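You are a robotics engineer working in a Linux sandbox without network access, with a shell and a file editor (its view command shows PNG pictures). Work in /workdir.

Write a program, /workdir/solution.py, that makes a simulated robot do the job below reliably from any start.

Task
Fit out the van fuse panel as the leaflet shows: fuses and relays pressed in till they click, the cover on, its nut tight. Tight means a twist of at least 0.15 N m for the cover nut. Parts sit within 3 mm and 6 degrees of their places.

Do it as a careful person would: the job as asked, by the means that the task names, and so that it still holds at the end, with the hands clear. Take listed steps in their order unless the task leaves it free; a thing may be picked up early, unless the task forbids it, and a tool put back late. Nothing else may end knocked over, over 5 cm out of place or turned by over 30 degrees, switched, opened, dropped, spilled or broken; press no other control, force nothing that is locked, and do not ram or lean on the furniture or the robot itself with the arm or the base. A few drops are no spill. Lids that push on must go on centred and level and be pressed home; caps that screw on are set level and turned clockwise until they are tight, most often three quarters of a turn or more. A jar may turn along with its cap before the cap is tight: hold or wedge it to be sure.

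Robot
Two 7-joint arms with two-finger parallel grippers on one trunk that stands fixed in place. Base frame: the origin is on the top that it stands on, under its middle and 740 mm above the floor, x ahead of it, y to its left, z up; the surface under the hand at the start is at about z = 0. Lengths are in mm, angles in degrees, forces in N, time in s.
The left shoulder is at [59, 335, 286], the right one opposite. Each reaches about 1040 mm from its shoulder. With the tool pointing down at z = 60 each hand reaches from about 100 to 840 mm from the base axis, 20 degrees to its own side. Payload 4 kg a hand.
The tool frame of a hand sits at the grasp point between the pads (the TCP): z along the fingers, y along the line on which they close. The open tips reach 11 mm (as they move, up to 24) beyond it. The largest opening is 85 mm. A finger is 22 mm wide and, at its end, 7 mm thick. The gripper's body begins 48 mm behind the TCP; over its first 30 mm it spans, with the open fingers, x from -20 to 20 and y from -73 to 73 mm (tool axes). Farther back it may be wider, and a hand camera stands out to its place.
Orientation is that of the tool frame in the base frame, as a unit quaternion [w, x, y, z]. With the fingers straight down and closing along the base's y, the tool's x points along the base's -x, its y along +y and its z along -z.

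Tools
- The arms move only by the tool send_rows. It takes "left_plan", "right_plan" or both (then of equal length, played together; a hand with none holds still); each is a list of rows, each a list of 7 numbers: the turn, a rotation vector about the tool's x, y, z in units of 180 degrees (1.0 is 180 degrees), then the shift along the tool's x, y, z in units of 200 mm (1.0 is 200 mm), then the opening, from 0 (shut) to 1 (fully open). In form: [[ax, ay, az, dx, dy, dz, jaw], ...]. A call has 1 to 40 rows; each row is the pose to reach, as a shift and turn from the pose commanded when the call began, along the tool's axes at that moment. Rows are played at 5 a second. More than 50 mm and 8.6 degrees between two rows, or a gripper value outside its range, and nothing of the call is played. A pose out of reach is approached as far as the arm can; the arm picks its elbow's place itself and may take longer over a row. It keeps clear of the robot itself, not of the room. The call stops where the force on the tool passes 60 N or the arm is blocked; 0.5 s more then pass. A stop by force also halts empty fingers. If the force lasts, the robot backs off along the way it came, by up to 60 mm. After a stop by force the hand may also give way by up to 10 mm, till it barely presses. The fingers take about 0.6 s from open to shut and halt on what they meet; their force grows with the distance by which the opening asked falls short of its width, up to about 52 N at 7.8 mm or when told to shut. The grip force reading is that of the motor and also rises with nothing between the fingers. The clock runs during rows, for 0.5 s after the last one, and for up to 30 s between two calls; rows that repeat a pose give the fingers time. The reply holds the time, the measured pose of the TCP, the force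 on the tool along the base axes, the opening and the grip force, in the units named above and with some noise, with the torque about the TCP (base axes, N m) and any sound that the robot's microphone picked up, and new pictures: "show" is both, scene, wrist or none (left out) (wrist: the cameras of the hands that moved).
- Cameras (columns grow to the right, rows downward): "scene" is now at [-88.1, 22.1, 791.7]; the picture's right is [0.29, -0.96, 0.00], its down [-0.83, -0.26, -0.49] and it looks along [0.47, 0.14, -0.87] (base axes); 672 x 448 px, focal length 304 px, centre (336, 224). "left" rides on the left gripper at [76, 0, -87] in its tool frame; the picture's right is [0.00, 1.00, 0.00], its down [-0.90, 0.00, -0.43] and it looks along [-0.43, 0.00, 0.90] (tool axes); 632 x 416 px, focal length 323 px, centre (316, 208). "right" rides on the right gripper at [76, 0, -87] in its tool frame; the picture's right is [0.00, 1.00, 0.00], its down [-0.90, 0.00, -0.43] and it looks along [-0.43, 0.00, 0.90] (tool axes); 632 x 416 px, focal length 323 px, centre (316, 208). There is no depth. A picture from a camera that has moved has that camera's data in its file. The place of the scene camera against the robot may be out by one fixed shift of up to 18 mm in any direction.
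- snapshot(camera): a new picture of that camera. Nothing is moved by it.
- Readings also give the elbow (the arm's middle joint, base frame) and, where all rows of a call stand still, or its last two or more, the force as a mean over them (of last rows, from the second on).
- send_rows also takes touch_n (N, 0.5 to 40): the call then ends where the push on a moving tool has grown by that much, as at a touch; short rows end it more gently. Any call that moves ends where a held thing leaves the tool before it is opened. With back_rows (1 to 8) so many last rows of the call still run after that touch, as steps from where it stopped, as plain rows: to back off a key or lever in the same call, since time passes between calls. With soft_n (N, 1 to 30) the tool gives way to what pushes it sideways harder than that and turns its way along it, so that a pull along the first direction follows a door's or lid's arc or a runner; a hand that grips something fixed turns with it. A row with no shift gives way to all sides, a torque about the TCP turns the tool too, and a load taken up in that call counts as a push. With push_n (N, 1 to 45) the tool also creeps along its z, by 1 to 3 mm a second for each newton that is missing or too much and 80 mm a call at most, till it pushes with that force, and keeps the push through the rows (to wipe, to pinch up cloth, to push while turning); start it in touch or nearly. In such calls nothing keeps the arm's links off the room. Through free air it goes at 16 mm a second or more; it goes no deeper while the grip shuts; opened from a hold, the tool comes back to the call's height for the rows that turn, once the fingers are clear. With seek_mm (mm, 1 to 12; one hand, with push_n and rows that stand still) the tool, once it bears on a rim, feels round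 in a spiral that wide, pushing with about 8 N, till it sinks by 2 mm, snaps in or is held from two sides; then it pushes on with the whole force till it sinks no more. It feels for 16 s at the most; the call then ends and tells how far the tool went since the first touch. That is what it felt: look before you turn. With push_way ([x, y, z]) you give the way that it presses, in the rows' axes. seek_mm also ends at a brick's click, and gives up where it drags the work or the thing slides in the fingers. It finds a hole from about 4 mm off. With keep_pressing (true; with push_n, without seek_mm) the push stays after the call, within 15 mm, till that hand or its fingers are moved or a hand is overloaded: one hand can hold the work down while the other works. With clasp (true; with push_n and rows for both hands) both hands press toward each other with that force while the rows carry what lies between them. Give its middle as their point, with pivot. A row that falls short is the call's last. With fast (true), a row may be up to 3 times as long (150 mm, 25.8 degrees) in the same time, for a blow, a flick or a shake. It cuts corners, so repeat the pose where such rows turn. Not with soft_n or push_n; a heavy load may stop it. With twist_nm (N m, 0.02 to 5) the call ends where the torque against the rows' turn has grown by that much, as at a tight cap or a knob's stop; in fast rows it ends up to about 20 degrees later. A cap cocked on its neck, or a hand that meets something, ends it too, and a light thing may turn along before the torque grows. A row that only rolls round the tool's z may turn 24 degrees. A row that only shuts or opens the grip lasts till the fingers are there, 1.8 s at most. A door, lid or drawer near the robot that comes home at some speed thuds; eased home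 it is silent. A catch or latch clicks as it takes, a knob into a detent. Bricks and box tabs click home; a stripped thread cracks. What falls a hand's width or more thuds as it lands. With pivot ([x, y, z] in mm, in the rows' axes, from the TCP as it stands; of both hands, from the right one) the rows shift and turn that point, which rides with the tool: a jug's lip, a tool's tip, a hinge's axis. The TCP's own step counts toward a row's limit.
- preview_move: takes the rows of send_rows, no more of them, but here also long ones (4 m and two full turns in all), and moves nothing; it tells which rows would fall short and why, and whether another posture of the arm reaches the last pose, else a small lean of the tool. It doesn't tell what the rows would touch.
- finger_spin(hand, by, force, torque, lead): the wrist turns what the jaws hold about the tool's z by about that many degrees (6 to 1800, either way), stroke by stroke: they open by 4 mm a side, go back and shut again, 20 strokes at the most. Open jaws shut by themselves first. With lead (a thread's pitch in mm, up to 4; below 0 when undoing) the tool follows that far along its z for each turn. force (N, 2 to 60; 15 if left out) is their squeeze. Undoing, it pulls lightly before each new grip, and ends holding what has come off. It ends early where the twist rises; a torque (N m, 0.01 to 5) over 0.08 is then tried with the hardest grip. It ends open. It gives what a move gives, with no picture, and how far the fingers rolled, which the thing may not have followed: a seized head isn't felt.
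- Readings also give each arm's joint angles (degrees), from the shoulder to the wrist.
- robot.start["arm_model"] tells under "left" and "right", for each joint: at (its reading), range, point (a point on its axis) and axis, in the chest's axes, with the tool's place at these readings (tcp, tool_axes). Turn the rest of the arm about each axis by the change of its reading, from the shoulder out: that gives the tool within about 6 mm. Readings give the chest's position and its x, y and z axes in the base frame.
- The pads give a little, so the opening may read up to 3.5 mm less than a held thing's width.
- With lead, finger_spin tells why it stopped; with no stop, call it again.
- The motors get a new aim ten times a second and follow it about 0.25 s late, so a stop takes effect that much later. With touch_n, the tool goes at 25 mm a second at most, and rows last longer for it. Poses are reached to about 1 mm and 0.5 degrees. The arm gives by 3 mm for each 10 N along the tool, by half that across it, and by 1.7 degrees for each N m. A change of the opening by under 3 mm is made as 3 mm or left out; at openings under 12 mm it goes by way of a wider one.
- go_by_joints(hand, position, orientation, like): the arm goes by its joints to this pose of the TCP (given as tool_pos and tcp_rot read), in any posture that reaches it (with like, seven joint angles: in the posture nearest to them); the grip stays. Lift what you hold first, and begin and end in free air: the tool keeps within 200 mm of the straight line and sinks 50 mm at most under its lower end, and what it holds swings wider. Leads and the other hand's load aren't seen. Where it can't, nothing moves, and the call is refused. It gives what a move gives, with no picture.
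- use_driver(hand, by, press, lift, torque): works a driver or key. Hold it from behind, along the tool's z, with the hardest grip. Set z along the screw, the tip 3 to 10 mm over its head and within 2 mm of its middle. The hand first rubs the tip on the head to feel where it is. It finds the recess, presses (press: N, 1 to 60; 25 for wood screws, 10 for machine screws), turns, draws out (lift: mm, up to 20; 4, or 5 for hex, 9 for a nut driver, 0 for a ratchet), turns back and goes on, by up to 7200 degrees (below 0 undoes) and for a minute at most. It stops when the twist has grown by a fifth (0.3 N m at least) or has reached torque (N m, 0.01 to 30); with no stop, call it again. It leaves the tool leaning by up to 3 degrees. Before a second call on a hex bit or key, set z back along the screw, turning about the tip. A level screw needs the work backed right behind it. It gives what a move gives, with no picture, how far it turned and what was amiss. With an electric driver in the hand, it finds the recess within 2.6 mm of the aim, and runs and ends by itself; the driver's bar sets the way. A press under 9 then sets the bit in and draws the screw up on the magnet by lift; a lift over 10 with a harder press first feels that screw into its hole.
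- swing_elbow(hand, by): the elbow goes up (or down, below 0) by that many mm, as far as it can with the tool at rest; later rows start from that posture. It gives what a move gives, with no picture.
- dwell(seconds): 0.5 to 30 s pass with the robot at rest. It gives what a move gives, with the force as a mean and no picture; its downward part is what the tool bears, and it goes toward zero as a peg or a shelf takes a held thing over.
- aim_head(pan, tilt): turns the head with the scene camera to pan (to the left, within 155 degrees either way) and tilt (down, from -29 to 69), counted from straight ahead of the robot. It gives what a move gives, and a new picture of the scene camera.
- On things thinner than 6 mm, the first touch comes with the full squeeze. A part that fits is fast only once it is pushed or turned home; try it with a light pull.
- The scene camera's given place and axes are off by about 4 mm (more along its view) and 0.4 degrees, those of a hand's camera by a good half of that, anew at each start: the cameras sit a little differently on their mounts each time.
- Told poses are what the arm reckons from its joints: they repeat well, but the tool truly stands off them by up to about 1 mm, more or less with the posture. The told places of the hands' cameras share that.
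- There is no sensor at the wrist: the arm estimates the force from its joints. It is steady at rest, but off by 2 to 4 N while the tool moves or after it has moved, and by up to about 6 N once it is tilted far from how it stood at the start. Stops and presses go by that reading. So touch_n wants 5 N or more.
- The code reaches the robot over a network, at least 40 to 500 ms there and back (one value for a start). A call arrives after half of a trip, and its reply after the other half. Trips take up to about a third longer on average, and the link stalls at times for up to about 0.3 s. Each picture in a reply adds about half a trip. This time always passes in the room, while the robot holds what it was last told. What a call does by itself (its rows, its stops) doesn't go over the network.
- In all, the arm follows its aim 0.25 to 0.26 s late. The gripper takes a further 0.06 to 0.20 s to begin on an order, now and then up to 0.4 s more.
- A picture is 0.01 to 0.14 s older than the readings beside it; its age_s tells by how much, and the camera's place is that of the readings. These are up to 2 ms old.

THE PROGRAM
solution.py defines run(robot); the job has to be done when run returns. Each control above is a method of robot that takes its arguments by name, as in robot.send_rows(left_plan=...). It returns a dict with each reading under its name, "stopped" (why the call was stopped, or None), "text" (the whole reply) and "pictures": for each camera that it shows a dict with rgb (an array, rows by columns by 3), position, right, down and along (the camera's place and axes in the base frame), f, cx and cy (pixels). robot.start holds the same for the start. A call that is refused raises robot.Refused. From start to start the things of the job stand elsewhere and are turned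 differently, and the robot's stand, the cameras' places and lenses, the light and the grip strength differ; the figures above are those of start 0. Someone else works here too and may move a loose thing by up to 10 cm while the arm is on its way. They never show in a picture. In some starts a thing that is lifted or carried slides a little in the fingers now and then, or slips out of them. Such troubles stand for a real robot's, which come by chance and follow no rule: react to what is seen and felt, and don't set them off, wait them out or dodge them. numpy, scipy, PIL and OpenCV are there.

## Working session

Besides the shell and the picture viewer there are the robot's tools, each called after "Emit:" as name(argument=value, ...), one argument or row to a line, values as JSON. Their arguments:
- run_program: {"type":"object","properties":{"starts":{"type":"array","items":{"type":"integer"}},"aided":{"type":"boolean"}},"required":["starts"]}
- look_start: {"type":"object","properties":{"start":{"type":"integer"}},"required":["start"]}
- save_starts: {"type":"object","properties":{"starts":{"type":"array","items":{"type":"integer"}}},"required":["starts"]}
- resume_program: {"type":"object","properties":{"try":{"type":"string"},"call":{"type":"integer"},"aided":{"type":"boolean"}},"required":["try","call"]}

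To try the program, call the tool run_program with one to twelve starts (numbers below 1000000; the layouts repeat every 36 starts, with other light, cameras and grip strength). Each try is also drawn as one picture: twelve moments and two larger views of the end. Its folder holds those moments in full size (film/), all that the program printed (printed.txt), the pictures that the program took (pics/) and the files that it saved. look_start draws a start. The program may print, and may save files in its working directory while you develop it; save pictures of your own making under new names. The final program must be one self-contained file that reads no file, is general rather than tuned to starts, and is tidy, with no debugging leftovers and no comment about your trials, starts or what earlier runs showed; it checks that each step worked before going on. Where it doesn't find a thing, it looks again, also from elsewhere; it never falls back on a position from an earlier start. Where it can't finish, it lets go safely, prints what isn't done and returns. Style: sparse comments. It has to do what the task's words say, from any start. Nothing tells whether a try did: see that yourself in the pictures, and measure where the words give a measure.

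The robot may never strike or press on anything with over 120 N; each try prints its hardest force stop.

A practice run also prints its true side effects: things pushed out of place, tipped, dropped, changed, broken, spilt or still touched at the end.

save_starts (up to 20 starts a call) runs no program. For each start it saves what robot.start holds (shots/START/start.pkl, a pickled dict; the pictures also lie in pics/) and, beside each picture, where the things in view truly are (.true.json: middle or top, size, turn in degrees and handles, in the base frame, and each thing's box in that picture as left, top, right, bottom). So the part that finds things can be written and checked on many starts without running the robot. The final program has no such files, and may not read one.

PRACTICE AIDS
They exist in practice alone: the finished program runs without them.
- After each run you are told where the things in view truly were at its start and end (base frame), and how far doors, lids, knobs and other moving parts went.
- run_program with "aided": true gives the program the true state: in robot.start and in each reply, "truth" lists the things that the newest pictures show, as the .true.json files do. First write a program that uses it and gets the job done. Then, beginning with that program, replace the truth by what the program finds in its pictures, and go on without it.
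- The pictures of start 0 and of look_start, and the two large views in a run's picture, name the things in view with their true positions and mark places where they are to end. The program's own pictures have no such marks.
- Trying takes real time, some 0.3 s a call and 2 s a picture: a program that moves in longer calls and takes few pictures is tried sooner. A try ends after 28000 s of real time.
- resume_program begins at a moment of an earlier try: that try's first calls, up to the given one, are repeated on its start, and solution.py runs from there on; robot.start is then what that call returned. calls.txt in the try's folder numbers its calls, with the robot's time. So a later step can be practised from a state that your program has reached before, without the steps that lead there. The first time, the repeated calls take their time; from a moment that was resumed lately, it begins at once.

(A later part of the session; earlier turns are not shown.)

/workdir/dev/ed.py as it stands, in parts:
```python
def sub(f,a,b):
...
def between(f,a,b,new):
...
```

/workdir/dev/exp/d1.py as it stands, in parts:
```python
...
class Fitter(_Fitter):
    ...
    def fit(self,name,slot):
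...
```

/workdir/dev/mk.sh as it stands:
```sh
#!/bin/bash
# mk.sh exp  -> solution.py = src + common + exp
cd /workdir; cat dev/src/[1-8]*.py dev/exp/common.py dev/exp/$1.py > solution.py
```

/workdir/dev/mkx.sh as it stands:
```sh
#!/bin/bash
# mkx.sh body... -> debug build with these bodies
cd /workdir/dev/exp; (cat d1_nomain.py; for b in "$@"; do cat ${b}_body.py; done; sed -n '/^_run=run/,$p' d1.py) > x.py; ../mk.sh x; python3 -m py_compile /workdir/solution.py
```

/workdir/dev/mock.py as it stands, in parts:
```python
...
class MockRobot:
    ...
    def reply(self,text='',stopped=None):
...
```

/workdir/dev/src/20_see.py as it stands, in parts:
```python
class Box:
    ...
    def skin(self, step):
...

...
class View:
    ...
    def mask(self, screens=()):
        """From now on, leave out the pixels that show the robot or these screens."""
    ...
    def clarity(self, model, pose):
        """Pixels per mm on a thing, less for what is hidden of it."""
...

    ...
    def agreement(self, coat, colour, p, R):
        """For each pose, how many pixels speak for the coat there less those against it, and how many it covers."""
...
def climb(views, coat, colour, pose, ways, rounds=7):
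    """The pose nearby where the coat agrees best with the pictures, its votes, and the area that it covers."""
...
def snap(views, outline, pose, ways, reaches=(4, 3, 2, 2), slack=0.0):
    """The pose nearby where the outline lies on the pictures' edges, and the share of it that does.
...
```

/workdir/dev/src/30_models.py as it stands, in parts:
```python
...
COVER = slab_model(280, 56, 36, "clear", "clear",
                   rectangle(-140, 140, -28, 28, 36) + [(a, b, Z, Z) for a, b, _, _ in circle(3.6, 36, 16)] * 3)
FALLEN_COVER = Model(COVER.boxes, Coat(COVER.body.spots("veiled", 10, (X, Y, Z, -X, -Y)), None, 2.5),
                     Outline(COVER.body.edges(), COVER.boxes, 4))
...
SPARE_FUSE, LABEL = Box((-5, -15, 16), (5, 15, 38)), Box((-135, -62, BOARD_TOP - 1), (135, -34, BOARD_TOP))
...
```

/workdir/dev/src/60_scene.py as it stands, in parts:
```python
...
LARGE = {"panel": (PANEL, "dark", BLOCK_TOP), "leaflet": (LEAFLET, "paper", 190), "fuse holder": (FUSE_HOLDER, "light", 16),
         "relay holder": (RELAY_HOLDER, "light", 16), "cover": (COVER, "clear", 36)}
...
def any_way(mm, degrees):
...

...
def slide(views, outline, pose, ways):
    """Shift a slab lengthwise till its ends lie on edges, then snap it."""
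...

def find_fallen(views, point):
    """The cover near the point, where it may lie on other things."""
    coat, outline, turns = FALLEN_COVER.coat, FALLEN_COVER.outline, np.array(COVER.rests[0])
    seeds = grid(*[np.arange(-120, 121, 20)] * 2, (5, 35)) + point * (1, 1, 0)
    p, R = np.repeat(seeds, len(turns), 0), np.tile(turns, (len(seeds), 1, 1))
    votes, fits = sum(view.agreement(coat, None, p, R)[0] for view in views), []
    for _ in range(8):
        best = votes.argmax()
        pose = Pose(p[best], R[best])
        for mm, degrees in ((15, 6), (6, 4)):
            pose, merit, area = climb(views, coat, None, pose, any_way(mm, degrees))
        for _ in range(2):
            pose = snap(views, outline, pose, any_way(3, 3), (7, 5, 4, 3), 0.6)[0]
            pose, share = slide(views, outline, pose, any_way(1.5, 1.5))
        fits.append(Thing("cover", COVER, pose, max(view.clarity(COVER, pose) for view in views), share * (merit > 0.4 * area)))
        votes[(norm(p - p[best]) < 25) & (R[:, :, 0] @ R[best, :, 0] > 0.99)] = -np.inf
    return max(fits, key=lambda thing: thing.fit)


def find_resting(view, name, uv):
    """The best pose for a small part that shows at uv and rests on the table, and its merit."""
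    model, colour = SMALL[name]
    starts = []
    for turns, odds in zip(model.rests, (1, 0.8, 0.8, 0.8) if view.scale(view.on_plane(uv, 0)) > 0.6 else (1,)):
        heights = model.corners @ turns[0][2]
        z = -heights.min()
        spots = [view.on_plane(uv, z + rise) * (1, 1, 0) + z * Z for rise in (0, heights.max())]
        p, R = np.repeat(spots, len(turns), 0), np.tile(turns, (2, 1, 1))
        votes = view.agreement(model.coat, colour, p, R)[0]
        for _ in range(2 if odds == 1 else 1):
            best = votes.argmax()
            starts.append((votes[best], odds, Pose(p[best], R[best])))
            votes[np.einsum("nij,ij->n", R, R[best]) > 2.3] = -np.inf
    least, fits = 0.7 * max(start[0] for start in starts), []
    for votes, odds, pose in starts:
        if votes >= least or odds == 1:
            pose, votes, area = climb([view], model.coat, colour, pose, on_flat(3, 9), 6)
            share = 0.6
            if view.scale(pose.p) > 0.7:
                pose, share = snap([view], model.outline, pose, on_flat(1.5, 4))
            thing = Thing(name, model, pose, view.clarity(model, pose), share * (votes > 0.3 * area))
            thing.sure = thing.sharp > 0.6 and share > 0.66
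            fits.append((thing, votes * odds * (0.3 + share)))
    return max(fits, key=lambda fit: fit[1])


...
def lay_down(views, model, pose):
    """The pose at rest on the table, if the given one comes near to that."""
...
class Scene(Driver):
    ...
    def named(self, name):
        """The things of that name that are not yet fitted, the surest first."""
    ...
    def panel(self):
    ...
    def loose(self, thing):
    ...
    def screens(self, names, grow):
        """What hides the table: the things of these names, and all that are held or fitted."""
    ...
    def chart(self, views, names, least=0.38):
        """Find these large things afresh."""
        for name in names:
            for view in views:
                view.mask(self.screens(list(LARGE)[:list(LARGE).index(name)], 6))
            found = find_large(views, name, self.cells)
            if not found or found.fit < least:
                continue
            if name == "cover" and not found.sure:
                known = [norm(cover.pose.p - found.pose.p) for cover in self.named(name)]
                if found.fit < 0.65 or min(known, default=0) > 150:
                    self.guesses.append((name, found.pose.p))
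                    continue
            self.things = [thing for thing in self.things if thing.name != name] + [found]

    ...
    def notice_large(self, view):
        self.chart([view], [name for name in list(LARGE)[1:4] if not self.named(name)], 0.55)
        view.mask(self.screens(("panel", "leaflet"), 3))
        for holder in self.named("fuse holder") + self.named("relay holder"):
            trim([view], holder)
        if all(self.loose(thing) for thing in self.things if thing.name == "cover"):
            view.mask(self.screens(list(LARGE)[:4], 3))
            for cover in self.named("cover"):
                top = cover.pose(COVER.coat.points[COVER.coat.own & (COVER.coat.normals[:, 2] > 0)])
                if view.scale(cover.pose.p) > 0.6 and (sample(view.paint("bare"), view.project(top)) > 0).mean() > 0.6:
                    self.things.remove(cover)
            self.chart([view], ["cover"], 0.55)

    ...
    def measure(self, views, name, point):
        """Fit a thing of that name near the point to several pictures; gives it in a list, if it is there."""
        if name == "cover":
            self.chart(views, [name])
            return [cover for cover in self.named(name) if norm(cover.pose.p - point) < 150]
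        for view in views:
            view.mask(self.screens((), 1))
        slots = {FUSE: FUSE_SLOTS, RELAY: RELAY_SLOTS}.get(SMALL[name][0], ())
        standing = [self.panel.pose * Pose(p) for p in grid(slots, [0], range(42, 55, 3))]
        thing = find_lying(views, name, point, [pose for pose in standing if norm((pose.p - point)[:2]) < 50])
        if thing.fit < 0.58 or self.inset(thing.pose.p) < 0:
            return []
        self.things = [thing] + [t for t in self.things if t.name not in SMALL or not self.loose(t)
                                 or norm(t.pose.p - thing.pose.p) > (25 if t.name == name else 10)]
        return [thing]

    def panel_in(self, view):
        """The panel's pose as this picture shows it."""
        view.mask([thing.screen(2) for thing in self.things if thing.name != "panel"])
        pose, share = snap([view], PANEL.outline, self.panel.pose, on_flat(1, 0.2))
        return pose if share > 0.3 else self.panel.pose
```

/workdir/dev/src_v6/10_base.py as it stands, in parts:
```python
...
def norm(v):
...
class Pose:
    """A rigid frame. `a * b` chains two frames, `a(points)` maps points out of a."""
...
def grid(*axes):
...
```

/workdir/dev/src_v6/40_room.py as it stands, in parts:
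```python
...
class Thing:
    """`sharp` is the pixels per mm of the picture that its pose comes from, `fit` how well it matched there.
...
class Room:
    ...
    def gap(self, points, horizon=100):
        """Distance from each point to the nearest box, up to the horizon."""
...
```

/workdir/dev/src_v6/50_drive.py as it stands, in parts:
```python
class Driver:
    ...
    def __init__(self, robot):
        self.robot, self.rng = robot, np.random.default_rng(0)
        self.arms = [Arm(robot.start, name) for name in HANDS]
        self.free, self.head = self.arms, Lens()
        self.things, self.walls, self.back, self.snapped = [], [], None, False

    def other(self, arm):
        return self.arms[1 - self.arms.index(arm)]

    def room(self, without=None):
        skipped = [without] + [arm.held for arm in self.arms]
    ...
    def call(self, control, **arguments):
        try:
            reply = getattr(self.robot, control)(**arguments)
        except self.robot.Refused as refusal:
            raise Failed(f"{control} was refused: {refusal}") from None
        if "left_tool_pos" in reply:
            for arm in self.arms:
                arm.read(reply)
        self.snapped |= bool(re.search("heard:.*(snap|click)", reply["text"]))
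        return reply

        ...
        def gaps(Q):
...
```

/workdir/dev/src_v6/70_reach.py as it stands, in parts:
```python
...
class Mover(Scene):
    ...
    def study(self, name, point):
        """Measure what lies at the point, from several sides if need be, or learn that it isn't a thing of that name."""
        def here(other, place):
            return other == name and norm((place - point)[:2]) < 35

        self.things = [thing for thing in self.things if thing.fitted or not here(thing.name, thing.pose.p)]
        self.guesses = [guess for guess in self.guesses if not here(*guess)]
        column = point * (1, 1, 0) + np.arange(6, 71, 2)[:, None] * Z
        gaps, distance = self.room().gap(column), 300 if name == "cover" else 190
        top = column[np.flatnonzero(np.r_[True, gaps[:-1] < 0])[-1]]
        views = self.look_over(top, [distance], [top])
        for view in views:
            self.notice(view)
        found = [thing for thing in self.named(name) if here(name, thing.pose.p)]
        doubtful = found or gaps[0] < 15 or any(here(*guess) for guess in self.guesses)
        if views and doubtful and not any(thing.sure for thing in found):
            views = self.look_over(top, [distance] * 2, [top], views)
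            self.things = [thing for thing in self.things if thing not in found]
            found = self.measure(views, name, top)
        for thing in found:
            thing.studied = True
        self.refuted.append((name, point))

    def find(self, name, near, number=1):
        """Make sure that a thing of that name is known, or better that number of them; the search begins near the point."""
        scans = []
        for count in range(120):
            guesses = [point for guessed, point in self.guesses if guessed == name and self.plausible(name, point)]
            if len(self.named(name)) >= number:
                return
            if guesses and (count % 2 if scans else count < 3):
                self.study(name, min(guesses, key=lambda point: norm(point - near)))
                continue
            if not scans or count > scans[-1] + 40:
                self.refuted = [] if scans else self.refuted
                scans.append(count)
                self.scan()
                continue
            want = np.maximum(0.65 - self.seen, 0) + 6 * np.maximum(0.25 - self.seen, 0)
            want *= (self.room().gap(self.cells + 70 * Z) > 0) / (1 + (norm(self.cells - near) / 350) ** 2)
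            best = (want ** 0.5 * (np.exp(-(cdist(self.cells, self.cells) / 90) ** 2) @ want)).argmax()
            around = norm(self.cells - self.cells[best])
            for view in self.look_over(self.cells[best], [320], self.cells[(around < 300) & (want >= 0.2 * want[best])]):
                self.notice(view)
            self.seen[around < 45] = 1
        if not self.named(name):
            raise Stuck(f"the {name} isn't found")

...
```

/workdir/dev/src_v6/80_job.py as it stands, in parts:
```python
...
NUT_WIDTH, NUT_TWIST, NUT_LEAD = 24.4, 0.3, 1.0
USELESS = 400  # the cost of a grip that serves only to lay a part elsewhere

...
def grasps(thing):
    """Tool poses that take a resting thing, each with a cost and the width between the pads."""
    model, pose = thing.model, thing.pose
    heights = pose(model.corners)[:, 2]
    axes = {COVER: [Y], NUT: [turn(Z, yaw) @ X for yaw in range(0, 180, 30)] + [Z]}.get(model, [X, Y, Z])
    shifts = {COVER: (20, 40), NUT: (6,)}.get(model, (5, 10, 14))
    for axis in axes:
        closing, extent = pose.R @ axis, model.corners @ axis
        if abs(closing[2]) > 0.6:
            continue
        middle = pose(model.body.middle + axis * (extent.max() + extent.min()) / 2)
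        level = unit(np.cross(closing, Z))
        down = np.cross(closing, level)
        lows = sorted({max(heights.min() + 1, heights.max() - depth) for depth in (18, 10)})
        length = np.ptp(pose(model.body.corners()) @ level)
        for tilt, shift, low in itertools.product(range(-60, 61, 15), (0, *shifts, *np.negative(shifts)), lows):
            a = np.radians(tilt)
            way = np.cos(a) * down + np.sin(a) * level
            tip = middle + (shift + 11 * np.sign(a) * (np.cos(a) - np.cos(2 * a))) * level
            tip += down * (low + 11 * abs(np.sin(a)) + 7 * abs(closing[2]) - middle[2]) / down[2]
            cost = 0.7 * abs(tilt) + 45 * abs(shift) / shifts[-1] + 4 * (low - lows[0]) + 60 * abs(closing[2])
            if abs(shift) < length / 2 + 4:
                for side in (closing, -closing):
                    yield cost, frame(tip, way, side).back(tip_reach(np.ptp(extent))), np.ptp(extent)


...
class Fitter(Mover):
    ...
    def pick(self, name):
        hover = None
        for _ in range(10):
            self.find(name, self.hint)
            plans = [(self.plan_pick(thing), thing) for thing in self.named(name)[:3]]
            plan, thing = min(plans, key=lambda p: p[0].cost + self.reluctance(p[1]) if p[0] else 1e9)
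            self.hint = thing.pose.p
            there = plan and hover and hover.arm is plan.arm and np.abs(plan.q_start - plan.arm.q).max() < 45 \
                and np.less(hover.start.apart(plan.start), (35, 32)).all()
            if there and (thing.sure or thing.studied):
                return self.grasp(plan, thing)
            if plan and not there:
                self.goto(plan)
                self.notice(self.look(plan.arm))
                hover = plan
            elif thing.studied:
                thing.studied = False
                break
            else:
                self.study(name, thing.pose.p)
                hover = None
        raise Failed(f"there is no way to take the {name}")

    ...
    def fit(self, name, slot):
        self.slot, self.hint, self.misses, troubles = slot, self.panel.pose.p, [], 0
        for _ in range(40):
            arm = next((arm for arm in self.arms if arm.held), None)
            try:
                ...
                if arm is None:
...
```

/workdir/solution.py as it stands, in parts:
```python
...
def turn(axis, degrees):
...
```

```bash
cd /workdir/dev; export OMP_NUM_THREADS=1 OPENBLAS_NUM_THREADS=1; cat > e.py <<'E'
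from ed import *
between(60,'def find_fallen(','def find_resting(','''def find_fallen(views, point):
    """The cover near the point, where it may lie on other things."""
    coat, outline, turns = FALLEN_COVER.coat, FALLEN_COVER.outline, np.array(COVER.rests[0])
    seeds = grid(*[np.arange(-120, 121, 20)] * 2, (10, 40)) + point * (1, 1, 0)
    p, R = np.repeat(seeds, len(turns), 0), np.tile(turns, (len(seeds), 1, 1))
    votes, fits = sum(view.agreement(coat, None, p, R)[0] for view in views), []
    for _ in range(8):
        best = votes.argmax()
        pose = Pose(p[best], R[best])
        for mm, degrees in ((15, 6), (10, 5), (6, 4)):
            pose, merit, area = climb(views, coat, None, pose, any_way(mm, degrees))
        for _ in range(2):
            pose = snap(views, outline, pose, any_way(3, 3), (7, 5, 4, 3), 0.6)[0]
            pose, share = slide(views, outline, pose, any_way(1.5, 1.5))
        fits.append((share * (merit > 0.4 * area), pose))
        votes[(norm(p - p[best]) < 25) & (R[:, :, 0] @ R[best, :, 0] > 0.99)] = -np.inf
    share, pose = max(fits, key=lambda fit: fit[0])
    return Thing("cover", COVER, lay_down(views, COVER, pose), max(view.clarity(COVER, pose) for view in views), share)


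''')
sub(60,'''            if name == "cover" and not found.sure:
''','''            if name == "cover":
                found.sure &= self.room(*self.named(name)).gap(found.pose(COVER.body.skin(15))).min() > 0
            if name == "cover" and not found.sure:
''')
sub(60,'''        if all(self.loose(thing) for thing in self.things if thing.name == "cover"):
''','''        if all(self.loose(t) and not (t.studied and t.pose.p[2] > 3) for t in self.things if t.name == "cover"):
''')
sub(60,'''            self.chart(views, [name])
            return [cover for cover in self.named(name) if norm(cover.pose.p - point) < 150]
''','''            return self.measure_cover(views, point)
''')
sub(60,'''    def panel_in(self, view):''','''    def measure_cover(self, views, point):
        self.chart(views, ["cover"])
        if not any(cover.sure for cover in self.named("cover")):
            for view in views:
                view.mask(self.screens(list(LARGE)[1:4], 3) + [(self.panel.pose, [LABEL], 1)])
            fallen = find_fallen(views, point)
            if fallen.fit > 0.6:
                self.things = [thing for thing in self.things if thing.name != "cover"] + [fallen]
        return [cover for cover in self.named("cover") if norm((cover.pose.p - point)[:2]) < 170]

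    def panel_in(self, view):''')
sub(70,'''        doubtful = found or gaps[0] < 15 or any(here(*guess) for guess in self.guesses)
''','''        doubtful = found or gaps[0] < (99 if name == "cover" else 15) or any(here(*guess) for guess in self.guesses)
''')
sub(70,'''        for count in range(120):
''','''        for count in self.tries(120):
''')
sub(80,'''    heights = pose(model.corners)[:, 2]
''','''    heights = pose(np.clip(model.corners, -40, 40))[:, 2]
''')
sub(80,'''        hover = None
        for _ in range(10):
''','''        hover = None
        for _ in self.tries(10):
''')
sub(80,'''        for _ in range(40):
            arm = next(''','''        self.deadline = self.clock + PATIENCE
        for _ in self.tries(40):
            arm = next(''')
sub(80,'''USELESS = 400''','''PATIENCE = 3000  # seconds for one step
USELESS = 400''')
sub(50,'''        self.things, self.walls, self.back, self.snapped = [], [], None, False
''','''        self.things, self.walls, self.back, self.snapped = [], [], None, False
        self.clock, self.deadline = 0.0, np.inf

    def tries(self, most):
        return itertools.takewhile(lambda _: self.clock < self.deadline, range(most))
''')
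sub(50,'''        self.snapped |=''','''        self.clock = reply.get("clock", self.clock)
        self.snapped |=''')
E
python3 e.py; python3 t10.py; cat > exp/d5_body.py <<'E'
INJECT=('cover',)
E
grep -n "clock" exp/d1.py exp/d1_nomain.py | head; grep -n "def study" -A22 src/70_reach.py
```

```text
038_start2 {'name': 'fuse cover', 'centre': [315.0, 250.0, 44.0], 'size': [280.0, 56.0, 36.0], 'yaw': -135.0, 'tilt': 0, 'foot_top_z': [26.0, 62.0]} 
    [315.08 254.95  46.95] 45.000878693033 [0.   0.28 0.96] 0.8036973727897948 4.1678197383880615
038_start6 {'name': 'fuse cover', 'centre': [245.0, -200.0, 44.0], 'size': [280.0, 56.0, 36.0], 'yaw': 90.0, 'tilt': 0, 'foot_top_z': [26.0, 62.0]} 
    [ 245.49 -200.22   43.22] 89.99332375116705 [ 0.01 -0.01  1.  ] 0.9831081081081081 4.150870323181152
038_start10 {'name': 'fuse cover', 'centre': [245.0, -155.0, 63.0], 'size': [280.0, 56.0, 36.0], 'yaw': 73.0, 'tilt': 5, 'foot_top_z': [33.0, 92.0]} 
    [ 244.67 -155.07   62.62] 72.64539859165355 [0.09 0.   1.  ] 0.8619812415266523 4.049391031265259
exp/d1.py:11:    clock=0; ncall=0; truth=[]
exp/d1.py:16:        self.clock=r.get('clock',self.clock); self.ncall+=1
exp/d1.py:18:        extra=[l for l in r.get('text','').split('\n') if 'joints allow' not in l and not any(l.startswith(k) for k in('left_','right_','clock','chest','head pan','picture')) and l.strip()]
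exp/d1.py:23:    def say(self,*a): print(f'[{self.ncall} {self.clock:.0f}s]',*a)
exp/d1_nomain.py:11:    clock=0; ncall=0; truth=[]
exp/d1_nomain.py:16:        self.clock=r.get('clock',self.clock); self.ncall+=1
exp/d1_nomain.py:18:        extra=[l for l in r.get('text','').split('\n') if 'joints allow' not in l and not any(l.startswith(k) for k in('left_','right_','clock','chest','head pan','picture')) and l.strip()]
exp/d1_nomain.py:23:    def say(self,*a): print(f'[{self.ncall} {self.clock:.0f}s]',*a)
161:    def study(self, name, point):
162-        """Measure what lies at the point, from several sides if need be, or learn that it isn't a thing of that name."""
163-        def here(other, place):
164-            return other == name and norm((place - point)[:2]) < 35
165-
166-        self.things = [thing for thing in self.things if thing.fitted or not here(thing.name, thing.pose.p)]
167-        self.guesses = [guess for guess in self.guesses if not here(*guess)]
168-        column = point * (1, 1, 0) + np.arange(6, 71, 2)[:, None] * Z
169-        gaps, distance = self.room().gap(column), 300 if name == "cover" else 190
170-        top = column[np.flatnonzero(np.r_[True, gaps[:-1] < 0])[-1]]
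171-        views = self.look_over(top, [distance], [top])
172-        for view in views:
173-            self.notice(view)
174-        found = [thing for thing in self.named(name) if here(name, thing.pose.p)]
175-        doubtful = found or gaps[0] < (99 if name == "cover" else 15) or any(here(*guess) for guess in self.guesses)
176-        if views and doubtful and not any(thing.sure for thing in found):
177-            views = self.look_over(top, [distance] * 2, [top], views)
178-            self.things = [thing for thing in self.things if thing not in found]
179-            found = self.measure(views, name, top)
180-        for thing in found:
181-            thing.studied = True
182-        self.refuted.append((name, point))
183-
```

```bash
cd /workdir/dev; export OMP_NUM_THREADS=1 OPENBLAS_NUM_THREADS=1; cat > e.py <<'E'
from ed import *
sub(60,'''    for _ in range(8):
        best = votes.argmax()
        pose = Pose(p[best], R[best])
        for mm, degrees in ((15, 6), (10, 5), (6, 4)):
            pose, merit, area = climb(views, coat, None, pose, any_way(mm, degrees))
        for _ in range(2):
            pose = snap(views, outline, pose, any_way(3, 3), (7, 5, 4, 3), 0.6)[0]
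            pose, share = slide(views, outline, pose, any_way(1.5, 1.5))
        fits.append((share * (merit > 0.4 * area), pose))
''','''    for _ in range(5):
        best = votes.argmax()
        rough = Pose(p[best], R[best])
        for mm, degrees in ((15, 6), (10, 5), (6, 4)):
            rough, merit, area = climb(views, coat, None, rough, any_way(mm, degrees))
        for roll in (0, -12, 12):
            pose = rough * Pose(18 * Z, turn(X, roll)) * Pose(-18 * Z)
            for _ in range(2):
                pose = snap(views, outline, pose, any_way(3, 3), (7, 5, 4, 3), 0.6)[0]
                pose, share = slide(views, outline, pose, any_way(1.5, 1.5))
            fits.append((share * (merit > 0.4 * area), pose))
''')
E
python3 e.py; python3 t10.py; cat > exp/d5_body.py <<'E'
INJECT=('cover',)
PATIENCE=900
E
./mkx.sh d3 d5; tail -30 /workdir/solution.py
```

```text
038_start2 {'name': 'fuse cover', 'centre': [315.0, 250.0, 44.0], 'size': [280.0, 56.0, 36.0], 'yaw': -135.0, 'tilt': 0, 'foot_top_z': [26.0, 62.0]} 
    [315.08 250.28  42.01] 45.020660920476196 [-0.    0.03  1.  ] 0.8848684210526315 3.8842546939849854
038_start6 {'name': 'fuse cover', 'centre': [245.0, -200.0, 44.0], 'size': [280.0, 56.0, 36.0], 'yaw': 90.0, 'tilt': 0, 'foot_top_z': [26.0, 62.0]} 
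    [ 245.31 -200.19   43.2 ] 90.01336479785739 [0.01 0.01 1.  ] 0.9932432432432432 3.7670934200286865
038_start10 {'name': 'fuse cover', 'centre': [245.0, -155.0, 63.0], 'size': [280.0, 56.0, 36.0], 'yaw': 73.0, 'tilt': 5, 'foot_top_z': [33.0, 92.0]} 
    [ 244.67 -155.08   62.64] 72.64308165935986 [0.09 0.   1.  ] 0.8621657459103331 3.566713333129883
        self.due=None; super().fit(name,slot)
    def grasp(self,plan,thing):
        super().grasp(plan,thing)
        if self.armed: self.armed=False; self.due=self.dice.choice(['swing','insert_swing','hover','low'],p=[.3,.35,.25,.1]); self.phase='swing'
    def insert(self,stroke,t):
        self.phase='insert_swing'
        if self.due=='swing': self.due='insert_swing'
        super().insert(stroke,t)
    def drop(self,arm):
        self.say('DROP',self.due,arm.held.name,arm.held.pose.p,'panel frame',self.panel.pose.inv(arm.held.pose.p)); self.due=None
        jaw=arm.jaw; self.move(arm,jaw=arm.width+8,hold=2); self.move(arm,jaw=jaw,hold=3)
        raise Failed('something fell')
    def swing(self,arm,q,target=None):
        if arm.held and self.due==self.phase and self.due and target is not None:
            super().swing(arm,arm.q+(q-arm.q)*self.dice.uniform(0.15,0.98)); self.drop(arm)
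        return super().swing(arm,q,target)
    def gauge(self,arm):
        if self.due in('hover','insert_swing') and self.phase=='insert_swing': self.drop(arm)
        return super().gauge(arm)
    def enter(self,arm,*a):
        if self.due: self.drop(arm)
        return super().enter(arm,*a)
INJECT=('cover',)
PATIENCE=900
_run=run
def run(robot):
    try: _run(robot)
    finally:
        pickle.dump(Fitter.records,open('records.pkl','wb')); open('log.txt','w').write('\n'.join(_LOG)+'\n')
        builtins.print(sum('trying again' in l for l in _LOG),'retries;',_LOG[-1][:200])
```

Emit:
run_program(
  starts=[24,27,30,10],
  aided=true,
)

```text
start 24: the program crashed; ended at 109 s after 37 calls; force stops 0; side effects: fp fuse2 is still touched; picture: runs/039_start24/film.png
truly, at the start (base frame, mm): fuse cover middle [243.0, 125.0, 18.0], turned 57.0 degrees; yellow fuse middle [335.0, 619.0, 5.0], turned -38.0 degrees; green fuse middle [588.0, 432.0, 5.0], turned -74.0 degrees; yellow fuse middle [362.0, 315.0, 5.0], turned -97.0 degrees; orange fuse middle [598.0, 612.0, 5.0], turned -70.0 degrees; red fuse middle [412.0, 210.0, 5.0], turned 47.0 degrees; plug-in relay middle [-45.0, 268.0, 14.0], turned -156.0 degrees; plug-in relay middle [55.0, 84.0, 14.0], turned -166.0 degrees; cover nut middle [491.0, 366.0, 7.0], turned 17.0 degrees; leaflet middle [512.0, 32.0, 133.0], turned -137.0 degrees; brown fuse middle [467.0, 594.0, 20.0], turned -135.0 degrees; fuse holder middle [467.0, 594.0, 8.0], turned -135.0 degrees
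truly, at the end (base frame, mm): fuse cover middle [243.0, 125.0, 18.0], turned 57.0 degrees; yellow fuse middle [402.0, 310.0, 74.0], turned -102.0 degrees; red fuse middle [412.0, 210.0, 5.0], turned 47.0 degrees; blue fuse middle [238.0, 587.0, 5.0], turned 19.0 degrees; plug-in relay middle [-45.0, 268.0, 14.0], turned -156.0 degrees; plug-in relay middle [55.0, 84.0, 14.0], turned -166.0 degrees; leaflet middle [512.0, 32.0, 133.0], turned -137.0 degrees; fuse holder middle [467.0, 594.0, 8.0], turned -135.0 degrees; relay holder middle [35.0, 163.0, 8.0], turned -135.0 degrees
0 retries; [37 109s] PUT_DOWN left
Traceback (most recent call last):
  File "solution.py", line 2230, in run
    try: _run(robot)
         ~~~~^^^^^^^
  File "solution.py", line 2082, in run
    fitter.retire()
    ~~~~~~~~~~~~~^^
  File "solution.py", line 2059, in retire
    self.put_down(arm)
    ~~~~~~~~~~~~~^^^^^
  File "solution.py", line 2172, in put_down
    def put_down(self,arm): self.say('PUT_DOWN',arm.name); super().put_down(arm)
                                                           ~~~~~~~~~~~~~~~~^^^^^
  File "solution.py", line 1943, in put_down
    self.goto(stroke)
    ~~~~~~~~~^^^^^^^^
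  File "solution.py", line 1452, in goto
    self.travel(stroke, path)
    ~~~~~~~~~~~^^^^^^^^^^^^^^
  File "solution.py", line 1460, in travel
    self.follow(stroke.arm, path, stroke.start)
    ~~~~~~~~~~~^^^^^^^^^^^^^^^^^^^^^^^^^^^^^^^^
  File "solution.py", line 1011, in follow
    if not self.swing(arm, stops[k], target if k == len(stops) - 1 else None):
           ~~~~~~~~~~^^^^^^^^^^^^^^^^^^^^^^^^^^^^^^^^^^^^^^^^^^^^^^^^^^^^^^^^
  File "solution.py", line 2217, in swing
    if arm.held and self.due==self.phase and self.due and target is not None:
                              ^^^^^^^^^^
AttributeError: 'Fitter' object has no attribute 'phase'

start 27: the program crashed; ended at 107 s after 31 calls; force stops 0; side effects: fp fuse2 is still touched; picture: runs/039_start27/film.png
truly, at the start (base frame, mm): fuse cover middle [393.0, 76.0, 18.0], turned -139.0 degrees; green fuse middle [614.0, 484.0, 5.0], turned 114.0 degrees; yellow fuse middle [314.0, 439.0, 5.0], turned -19.0 degrees; orange fuse middle [478.0, 652.0, 5.0], turned 61.0 degrees; red fuse middle [708.0, 392.0, 5.0], turned 9.0 degrees; blue fuse middle [374.0, 646.0, 5.0], turned -20.0 degrees; plug-in relay middle [301.0, 364.0, 14.0], turned -107.0 degrees; plug-in relay middle [27.0, 198.0, 14.0], turned -75.0 degrees; cover nut middle [436.0, 238.0, 7.0], turned 4.0 degrees; leaflet middle [684.0, 77.0, 133.0], turned -132.0 degrees; relay holder middle [106.0, 92.0, 8.0], turned -135.0 degrees; brown fuse middle [537.0, 523.0, 20.0], turned -135.0 degrees; fuse holder middle [537.0, 523.0, 8.0], turned -135.0 degrees
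truly, at the end (base frame, mm): fuse cover middle [393.0, 76.0, 18.0], turned -139.0 degrees; yellow fuse middle [182.0, 433.0, 5.0], turned 141.0 degrees; yellow fuse middle [334.0, 432.0, 82.0], turned 45.0 degrees; orange fuse middle [478.0, 652.0, 5.0], turned 61.0 degrees; red fuse middle [708.0, 392.0, 5.0], turned 9.0 degrees; blue fuse middle [374.0, 646.0, 5.0], turned -20.0 degrees; plug-in relay middle [301.0, 364.0, 14.0], turned -107.0 degrees; plug-in relay middle [27.0, 198.0, 14.0], turned -75.0 degrees; cover nut middle [436.0, 238.0, 7.0], turned 4.0 degrees; fuse holder middle [537.0, 523.0, 8.0], turned -135.0 degrees; relay holder middle [106.0, 92.0, 8.0], turned -135.0 degrees
0 retries; [31 106s] PUT_DOWN left
Traceback (most recent call last):
  File "solution.py", line 2230, in run
    try: _run(robot)
         ~~~~^^^^^^^
  File "solution.py", line 2082, in run
    fitter.retire()
    ~~~~~~~~~~~~~^^
  File "solution.py", line 2059, in retire
    self.put_down(arm)
    ~~~~~~~~~~~~~^^^^^
  File "solution.py", line 2172, in put_down
    def put_down(self,arm): self.say('PUT_DOWN',arm.name); super().put_down(arm)
                                                           ~~~~~~~~~~~~~~~~^^^^^
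  File "solution.py", line 1943, in put_down
    self.goto(stroke)
    ~~~~~~~~~^^^^^^^^
  File "solution.py", line 1452, in goto
    self.travel(stroke, path)
    ~~~~~~~~~~~^^^^^^^^^^^^^^
  File "solution.py", line 1460, in travel
    self.follow(stroke.arm, path, stroke.start)
    ~~~~~~~~~~~^^^^^^^^^^^^^^^^^^^^^^^^^^^^^^^^
  File "solution.py", line 1011, in follow
    if not self.swing(arm, stops[k], target if k == len(stops) - 1 else None):
           ~~~~~~~~~~^^^^^^^^^^^^^^^^^^^^^^^^^^^^^^^^^^^^^^^^^^^^^^^^^^^^^^^^
  File "solution.py", line 2217, in swing
    if arm.held and self.due==self.phase and self.due and target is not None:
                              ^^^^^^^^^^
AttributeError: 'Fitter' object has no attribute 'phase'

start 30: the program crashed; ended at 83 s after 34 calls; force stops 0; side effects: fp fuse2 is still touched; picture: runs/039_start30/film.png
truly, at the start (base frame, mm): fuse cover middle [436.0, -283.0, 18.0], turned 84.0 degrees; yellow fuse middle [87.0, -92.0, 5.0], turned -66.0 degrees; green fuse middle [322.0, -95.0, 5.0], turned 93.0 degrees; yellow fuse middle [99.0, 191.0, 5.0], turned -19.0 degrees; orange fuse middle [271.0, 164.0, 5.0], turned 161.0 degrees; red fuse middle [357.0, 140.0, 5.0], turned -49.0 degrees; blue fuse middle [317.0, 67.0, 5.0], turned -18.0 degrees; plug-in relay middle [347.0, -388.0, 14.0], turned -94.0 degrees; cover nut middle [160.0, 43.0, 7.0], turned -162.0 degrees; leaflet middle [628.0, -101.0, 133.0], turned -84.0 degrees; relay holder middle [210.0, -410.0, 8.0], turned -90.0 degrees; brown fuse middle [210.0, 200.0, 20.0], turned -90.0 degrees
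truly, at the end (base frame, mm): fuse cover middle [436.0, -283.0, 18.0], turned 84.0 degrees; yellow fuse middle [87.0, -92.0, 5.0], turned -66.0 degrees; green fuse middle [322.0, -95.0, 5.0], turned 93.0 degrees; yellow fuse middle [99.0, 191.0, 84.0], turned -2.0 degrees; orange fuse middle [271.0, 164.0, 5.0], turned 161.0 degrees; red fuse middle [357.0, 140.0, 5.0], turned -49.0 degrees; blue fuse middle [317.0, 67.0, 5.0], turned -18.0 degrees; plug-in relay middle [250.0, -523.0, 14.0], turned 132.0 degrees; plug-in relay middle [347.0, -388.0, 14.0], turned -94.0 degrees; cover nut middle [160.0, 43.0, 7.0], turned -162.0 degrees; brown fuse middle [210.0, 200.0, 20.0], turned -90.0 degrees; fuse holder middle [210.0, 200.0, 8.0], turned -90.0 degrees
0 retries; [34 83s] PUT_DOWN right
Traceback (most recent call last):
  File "solution.py", line 2230, in run
    try: _run(robot)
         ~~~~^^^^^^^
  File "solution.py", line 2082, in run
    fitter.retire()
    ~~~~~~~~~~~~~^^
  File "solution.py", line 2059, in retire
    self.put_down(arm)
    ~~~~~~~~~~~~~^^^^^
  File "solution.py", line 2172, in put_down
    def put_down(self,arm): self.say('PUT_DOWN',arm.name); super().put_down(arm)
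                                                           ~~~~~~~~~~~~~~~~^^^^^
  File "solution.py", line 1943, in put_down
    self.goto(stroke)
    ~~~~~~~~~^^^^^^^^
  File "solution.py", line 1452, in goto
    self.travel(stroke, path)
    ~~~~~~~~~~~^^^^^^^^^^^^^^
  File "solution.py", line 1460, in travel
    self.follow(stroke.arm, path, stroke.start)
    ~~~~~~~~~~~^^^^^^^^^^^^^^^^^^^^^^^^^^^^^^^^
  File "solution.py", line 1011, in follow
    if not self.swing(arm, stops[k], target if k == len(stops) - 1 else None):
           ~~~~~~~~~~^^^^^^^^^^^^^^^^^^^^^^^^^^^^^^^^^^^^^^^^^^^^^^^^^^^^^^^^
  File "solution.py", line 2217, in swing
    if arm.held and self.due==self.phase and self.due and target is not None:
                              ^^^^^^^^^^
AttributeError: 'Fitter' object has no attribute 'phase'

start 10: the program crashed; ended at 87 s after 25 calls; force stops 0; side effects: fp fuse0 is still touched; picture: runs/039_start10/film.png
truly, at the start (base frame, mm): fuse cover middle [399.0, -328.0, 18.0], turned -78.0 degrees; yellow fuse middle [354.0, 12.0, 5.0], turned 41.0 degrees; green fuse middle [280.0, 92.0, 5.0], turned 54.0 degrees; yellow fuse middle [374.0, -148.0, 5.0], turned -97.0 degrees; orange fuse middle [297.0, 265.0, 5.0], turned -4.0 degrees; red fuse middle [109.0, 8.0, 5.0], turned -11.0 degrees; blue fuse middle [87.0, 118.0, 5.0], turned -79.0 degrees; plug-in relay middle [254.0, -364.0, 14.0], turned 15.0 degrees; plug-in relay middle [148.0, -131.0, 14.0], turned 159.0 degrees; cover nut middle [365.0, 72.0, 7.0], turned 112.0 degrees; leaflet middle [617.0, -146.0, 133.0], turned -86.0 degrees; brown fuse middle [210.0, 200.0, 20.0], turned -90.0 degrees; fuse holder middle [210.0, 200.0, 8.0], turned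 -90.0 degrees; relay holder middle [210.0, -410.0, 8.0], turned -90.0 degrees
truly, at the end (base frame, mm): fuse cover middle [399.0, -328.0, 18.0], turned -78.0 degrees; yellow fuse middle [353.0, 12.0, 84.0], turned 140.0 degrees; green fuse middle [280.0, 92.0, 5.0], turned 54.0 degrees; yellow fuse middle [374.0, -148.0, 5.0], turned -97.0 degrees; orange fuse middle [297.0, 265.0, 5.0], turned -4.0 degrees; red fuse middle [109.0, 8.0, 5.0], turned -11.0 degrees; blue fuse middle [87.0, 118.0, 5.0], turned -79.0 degrees; plug-in relay middle [254.0, -364.0, 14.0], turned 15.0 degrees; plug-in relay middle [148.0, -131.0, 14.0], turned 159.0 degrees; cover nut middle [365.0, 72.0, 7.0], turned 112.0 degrees; brown fuse middle [210.0, 200.0, 20.0], turned -90.0 degrees; fuse holder middle [210.0, 200.0, 8.0], turned -90.0 degrees; leaflet middle [617.0, -146.0, 133.0], turned -86.0 degrees
0 retries; [25 87s] PUT_DOWN right
Traceback (most recent call last):
  File "solution.py", line 2230, in run
    try: _run(robot)
         ~~~~^^^^^^^
  File "solution.py", line 2082, in run
    fitter.retire()
    ~~~~~~~~~~~~~^^
  File "solution.py", line 2059, in retire
    self.put_down(arm)
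    ~~~~~~~~~~~~~^^^^^
  File "solution.py", line 2172, in put_down
    def put_down(self,arm): self.say('PUT_DOWN',arm.name); super().put_down(arm)
                                                           ~~~~~~~~~~~~~~~~^^^^^
  File "solution.py", line 1943, in put_down
    self.goto(stroke)
    ~~~~~~~~~^^^^^^^^
  File "solution.py", line 1452, in goto
    self.travel(stroke, path)
    ~~~~~~~~~~~^^^^^^^^^^^^^^
  File "solution.py", line 1460, in travel
    self.follow(stroke.arm, path, stroke.start)
    ~~~~~~~~~~~^^^^^^^^^^^^^^^^^^^^^^^^^^^^^^^^
  File "solution.py", line 1011, in follow
    if not self.swing(arm, stops[k], target if k == len(stops) - 1 else None):
           ~~~~~~~~~~^^^^^^^^^^^^^^^^^^^^^^^^^^^^^^^^^^^^^^^^^^^^^^^^^^^^^^^^
  File "solution.py", line 2217, in swing
    if arm.held and self.due==self.phase and self.due and target is not None:
                              ^^^^^^^^^^
AttributeError: 'Fitter' object has no attribute 'phase'
```

```bash
cd /workdir/dev; sed -i 's/^    due=None$/    due=None; phase=None/' exp/d3_body.py; ./mkx.sh d3 d5; grep -n "phase=None" /workdir/solution.py
```

```text
2200:    due=None; phase=None
```

Emit:
run_program(
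  starts=[24,27,30,10],
  aided=true,
)

```text
start 24: the program ran to its end; ended at 1389 s after 617 calls; force stops 0; side effects: none; picture: runs/040_start24/film.png
truly, at the start (base frame, mm): fuse cover middle [243.0, 125.0, 18.0], turned 57.0 degrees; yellow fuse middle [335.0, 619.0, 5.0], turned -38.0 degrees; green fuse middle [588.0, 432.0, 5.0], turned -74.0 degrees; yellow fuse middle [362.0, 315.0, 5.0], turned -97.0 degrees; orange fuse middle [598.0, 612.0, 5.0], turned -70.0 degrees; red fuse middle [412.0, 210.0, 5.0], turned 47.0 degrees; plug-in relay middle [-45.0, 268.0, 14.0], turned -156.0 degrees; plug-in relay middle [55.0, 84.0, 14.0], turned -166.0 degrees; cover nut middle [491.0, 366.0, 7.0], turned 17.0 degrees; leaflet middle [512.0, 32.0, 133.0], turned -137.0 degrees; brown fuse middle [467.0, 594.0, 20.0], turned -135.0 degrees; fuse holder middle [467.0, 594.0, 8.0], turned -135.0 degrees
truly, at the end (base frame, mm): 
14 retries; Not done: cover, nut, tightening the nut

start 27: the program ran to its end; ended at 1230 s after 475 calls; force stops 0; side effects: none; picture: runs/040_start27/film.png
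truly, at the start (base frame, mm): fuse cover middle [393.0, 76.0, 18.0], turned -139.0 degrees; green fuse middle [614.0, 484.0, 5.0], turned 114.0 degrees; yellow fuse middle [314.0, 439.0, 5.0], turned -19.0 degrees; orange fuse middle [478.0, 652.0, 5.0], turned 61.0 degrees; red fuse middle [708.0, 392.0, 5.0], turned 9.0 degrees; blue fuse middle [374.0, 646.0, 5.0], turned -20.0 degrees; plug-in relay middle [301.0, 364.0, 14.0], turned -107.0 degrees; plug-in relay middle [27.0, 198.0, 14.0], turned -75.0 degrees; cover nut middle [436.0, 238.0, 7.0], turned 4.0 degrees; leaflet middle [684.0, 77.0, 133.0], turned -132.0 degrees; relay holder middle [106.0, 92.0, 8.0], turned -135.0 degrees; brown fuse middle [537.0, 523.0, 20.0], turned -135.0 degrees; fuse holder middle [537.0, 523.0, 8.0], turned -135.0 degrees
truly, at the end (base frame, mm): fuse cover middle [314.0, 251.0, 44.0], turned -135.0 degrees; yellow fuse middle [365.0, 302.0, 34.0], turned 45.0 degrees; green fuse middle [348.0, 285.0, 34.0], turned -135.0 degrees; yellow fuse middle [332.0, 268.0, 34.0], turned -135.0 degrees; orange fuse middle [297.0, 234.0, 34.0], turned 45.0 degrees; red fuse middle [280.0, 217.0, 34.0], turned 45.0 degrees; blue fuse middle [263.0, 200.0, 34.0], turned 45.0 degrees; plug-in relay middle [393.0, 331.0, 37.0], turned -135.0 degrees; plug-in relay middle [236.0, 171.0, 37.0], turned -135.0 degrees; cover nut middle [315.0, 251.0, 69.0], turned -4.0 degrees; brown fuse middle [537.0, 523.0, 20.0], turned -135.0 degrees; fuse holder middle [537.0, 523.0, 8.0], turned -135.0 degrees
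6 retries; The panel is fitted out.

start 30: the program ran to its end; ended at 1388 s after 663 calls; force stops 0; side effects: none; picture: runs/040_start30/film.png
truly, at the start (base frame, mm): fuse cover middle [436.0, -283.0, 18.0], turned 84.0 degrees; yellow fuse middle [87.0, -92.0, 5.0], turned -66.0 degrees; green fuse middle [322.0, -95.0, 5.0], turned 93.0 degrees; yellow fuse middle [99.0, 191.0, 5.0], turned -19.0 degrees; orange fuse middle [271.0, 164.0, 5.0], turned 161.0 degrees; red fuse middle [357.0, 140.0, 5.0], turned -49.0 degrees; blue fuse middle [317.0, 67.0, 5.0], turned -18.0 degrees; plug-in relay middle [347.0, -388.0, 14.0], turned -94.0 degrees; cover nut middle [160.0, 43.0, 7.0], turned -162.0 degrees; leaflet middle [628.0, -101.0, 133.0], turned -84.0 degrees; relay holder middle [210.0, -410.0, 8.0], turned -90.0 degrees; brown fuse middle [210.0, 200.0, 20.0], turned -90.0 degrees
truly, at the end (base frame, mm): fuse cover middle [401.0, -54.0, 18.0], turned -107.0 degrees; yellow fuse middle [245.0, -126.0, 34.0], turned -90.0 degrees; green fuse middle [245.0, -102.0, 34.0], turned 90.0 degrees; yellow fuse middle [245.0, -78.0, 34.0], turned 90.0 degrees; orange fuse middle [245.0, -174.0, 34.0], turned 90.0 degrees; red fuse middle [245.0, -198.0, 34.0], turned 90.0 degrees; blue fuse middle [245.0, -222.0, 34.0], turned 90.0 degrees; plug-in relay middle [245.0, -262.0, 37.0], turned 90.0 degrees; plug-in relay middle [246.0, -38.0, 37.0], turned -90.0 degrees; cover nut middle [160.0, 43.0, 7.0], turned -162.0 degrees; brown fuse middle [210.0, 200.0, 20.0], turned -90.0 degrees; fuse holder middle [210.0, 200.0, 8.0], turned -90.0 degrees; relay holder middle [210.0, -410.0, 8.0], turned -90.0 degrees
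16 retries; Not done: cover, nut, tightening the nut

start 10: the program ran to its end; ended at 1388 s after 499 calls; force stops 0; side effects: none; picture: runs/040_start10/film.png
truly, at the start (base frame, mm): fuse cover middle [399.0, -328.0, 18.0], turned -78.0 degrees; yellow fuse middle [354.0, 12.0, 5.0], turned 41.0 degrees; green fuse middle [280.0, 92.0, 5.0], turned 54.0 degrees; yellow fuse middle [374.0, -148.0, 5.0], turned -97.0 degrees; orange fuse middle [297.0, 265.0, 5.0], turned -4.0 degrees; red fuse middle [109.0, 8.0, 5.0], turned -11.0 degrees; blue fuse middle [87.0, 118.0, 5.0], turned -79.0 degrees; plug-in relay middle [254.0, -364.0, 14.0], turned 15.0 degrees; plug-in relay middle [148.0, -131.0, 14.0], turned 159.0 degrees; cover nut middle [365.0, 72.0, 7.0], turned 112.0 degrees; leaflet middle [617.0, -146.0, 133.0], turned -86.0 degrees; brown fuse middle [210.0, 200.0, 20.0], turned -90.0 degrees; fuse holder middle [210.0, 200.0, 8.0], turned -90.0 degrees; relay holder middle [210.0, -410.0, 8.0], turned -90.0 degrees
truly, at the end (base frame, mm): fuse cover middle [246.0, -149.0, 44.0], turned -90.0 degrees; yellow fuse middle [245.0, -78.0, 34.0], turned -90.0 degrees; green fuse middle [245.0, -102.0, 34.0], turned -90.0 degrees; yellow fuse middle [245.0, -126.0, 34.0], turned 90.0 degrees; orange fuse middle [245.0, -174.0, 35.0], turned 90.0 degrees; red fuse middle [245.0, -198.0, 34.0], turned 90.0 degrees; blue fuse middle [245.0, -222.0, 34.0], turned 90.0 degrees; plug-in relay middle [246.0, -262.0, 37.0], turned 90.0 degrees; plug-in relay middle [245.0, -38.0, 37.0], turned -90.0 degrees; cover nut middle [245.0, -150.0, 69.0], turned 73.0 degrees; relay holder middle [210.0, -410.0, 8.0], turned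 -90.0 degrees; brown fuse middle [210.0, 200.0, 20.0], turned -90.0 degrees; fuse holder middle [210.0, 200.0, 8.0], turned -90.0 degrees
7 retries; The panel is fitted out.
```

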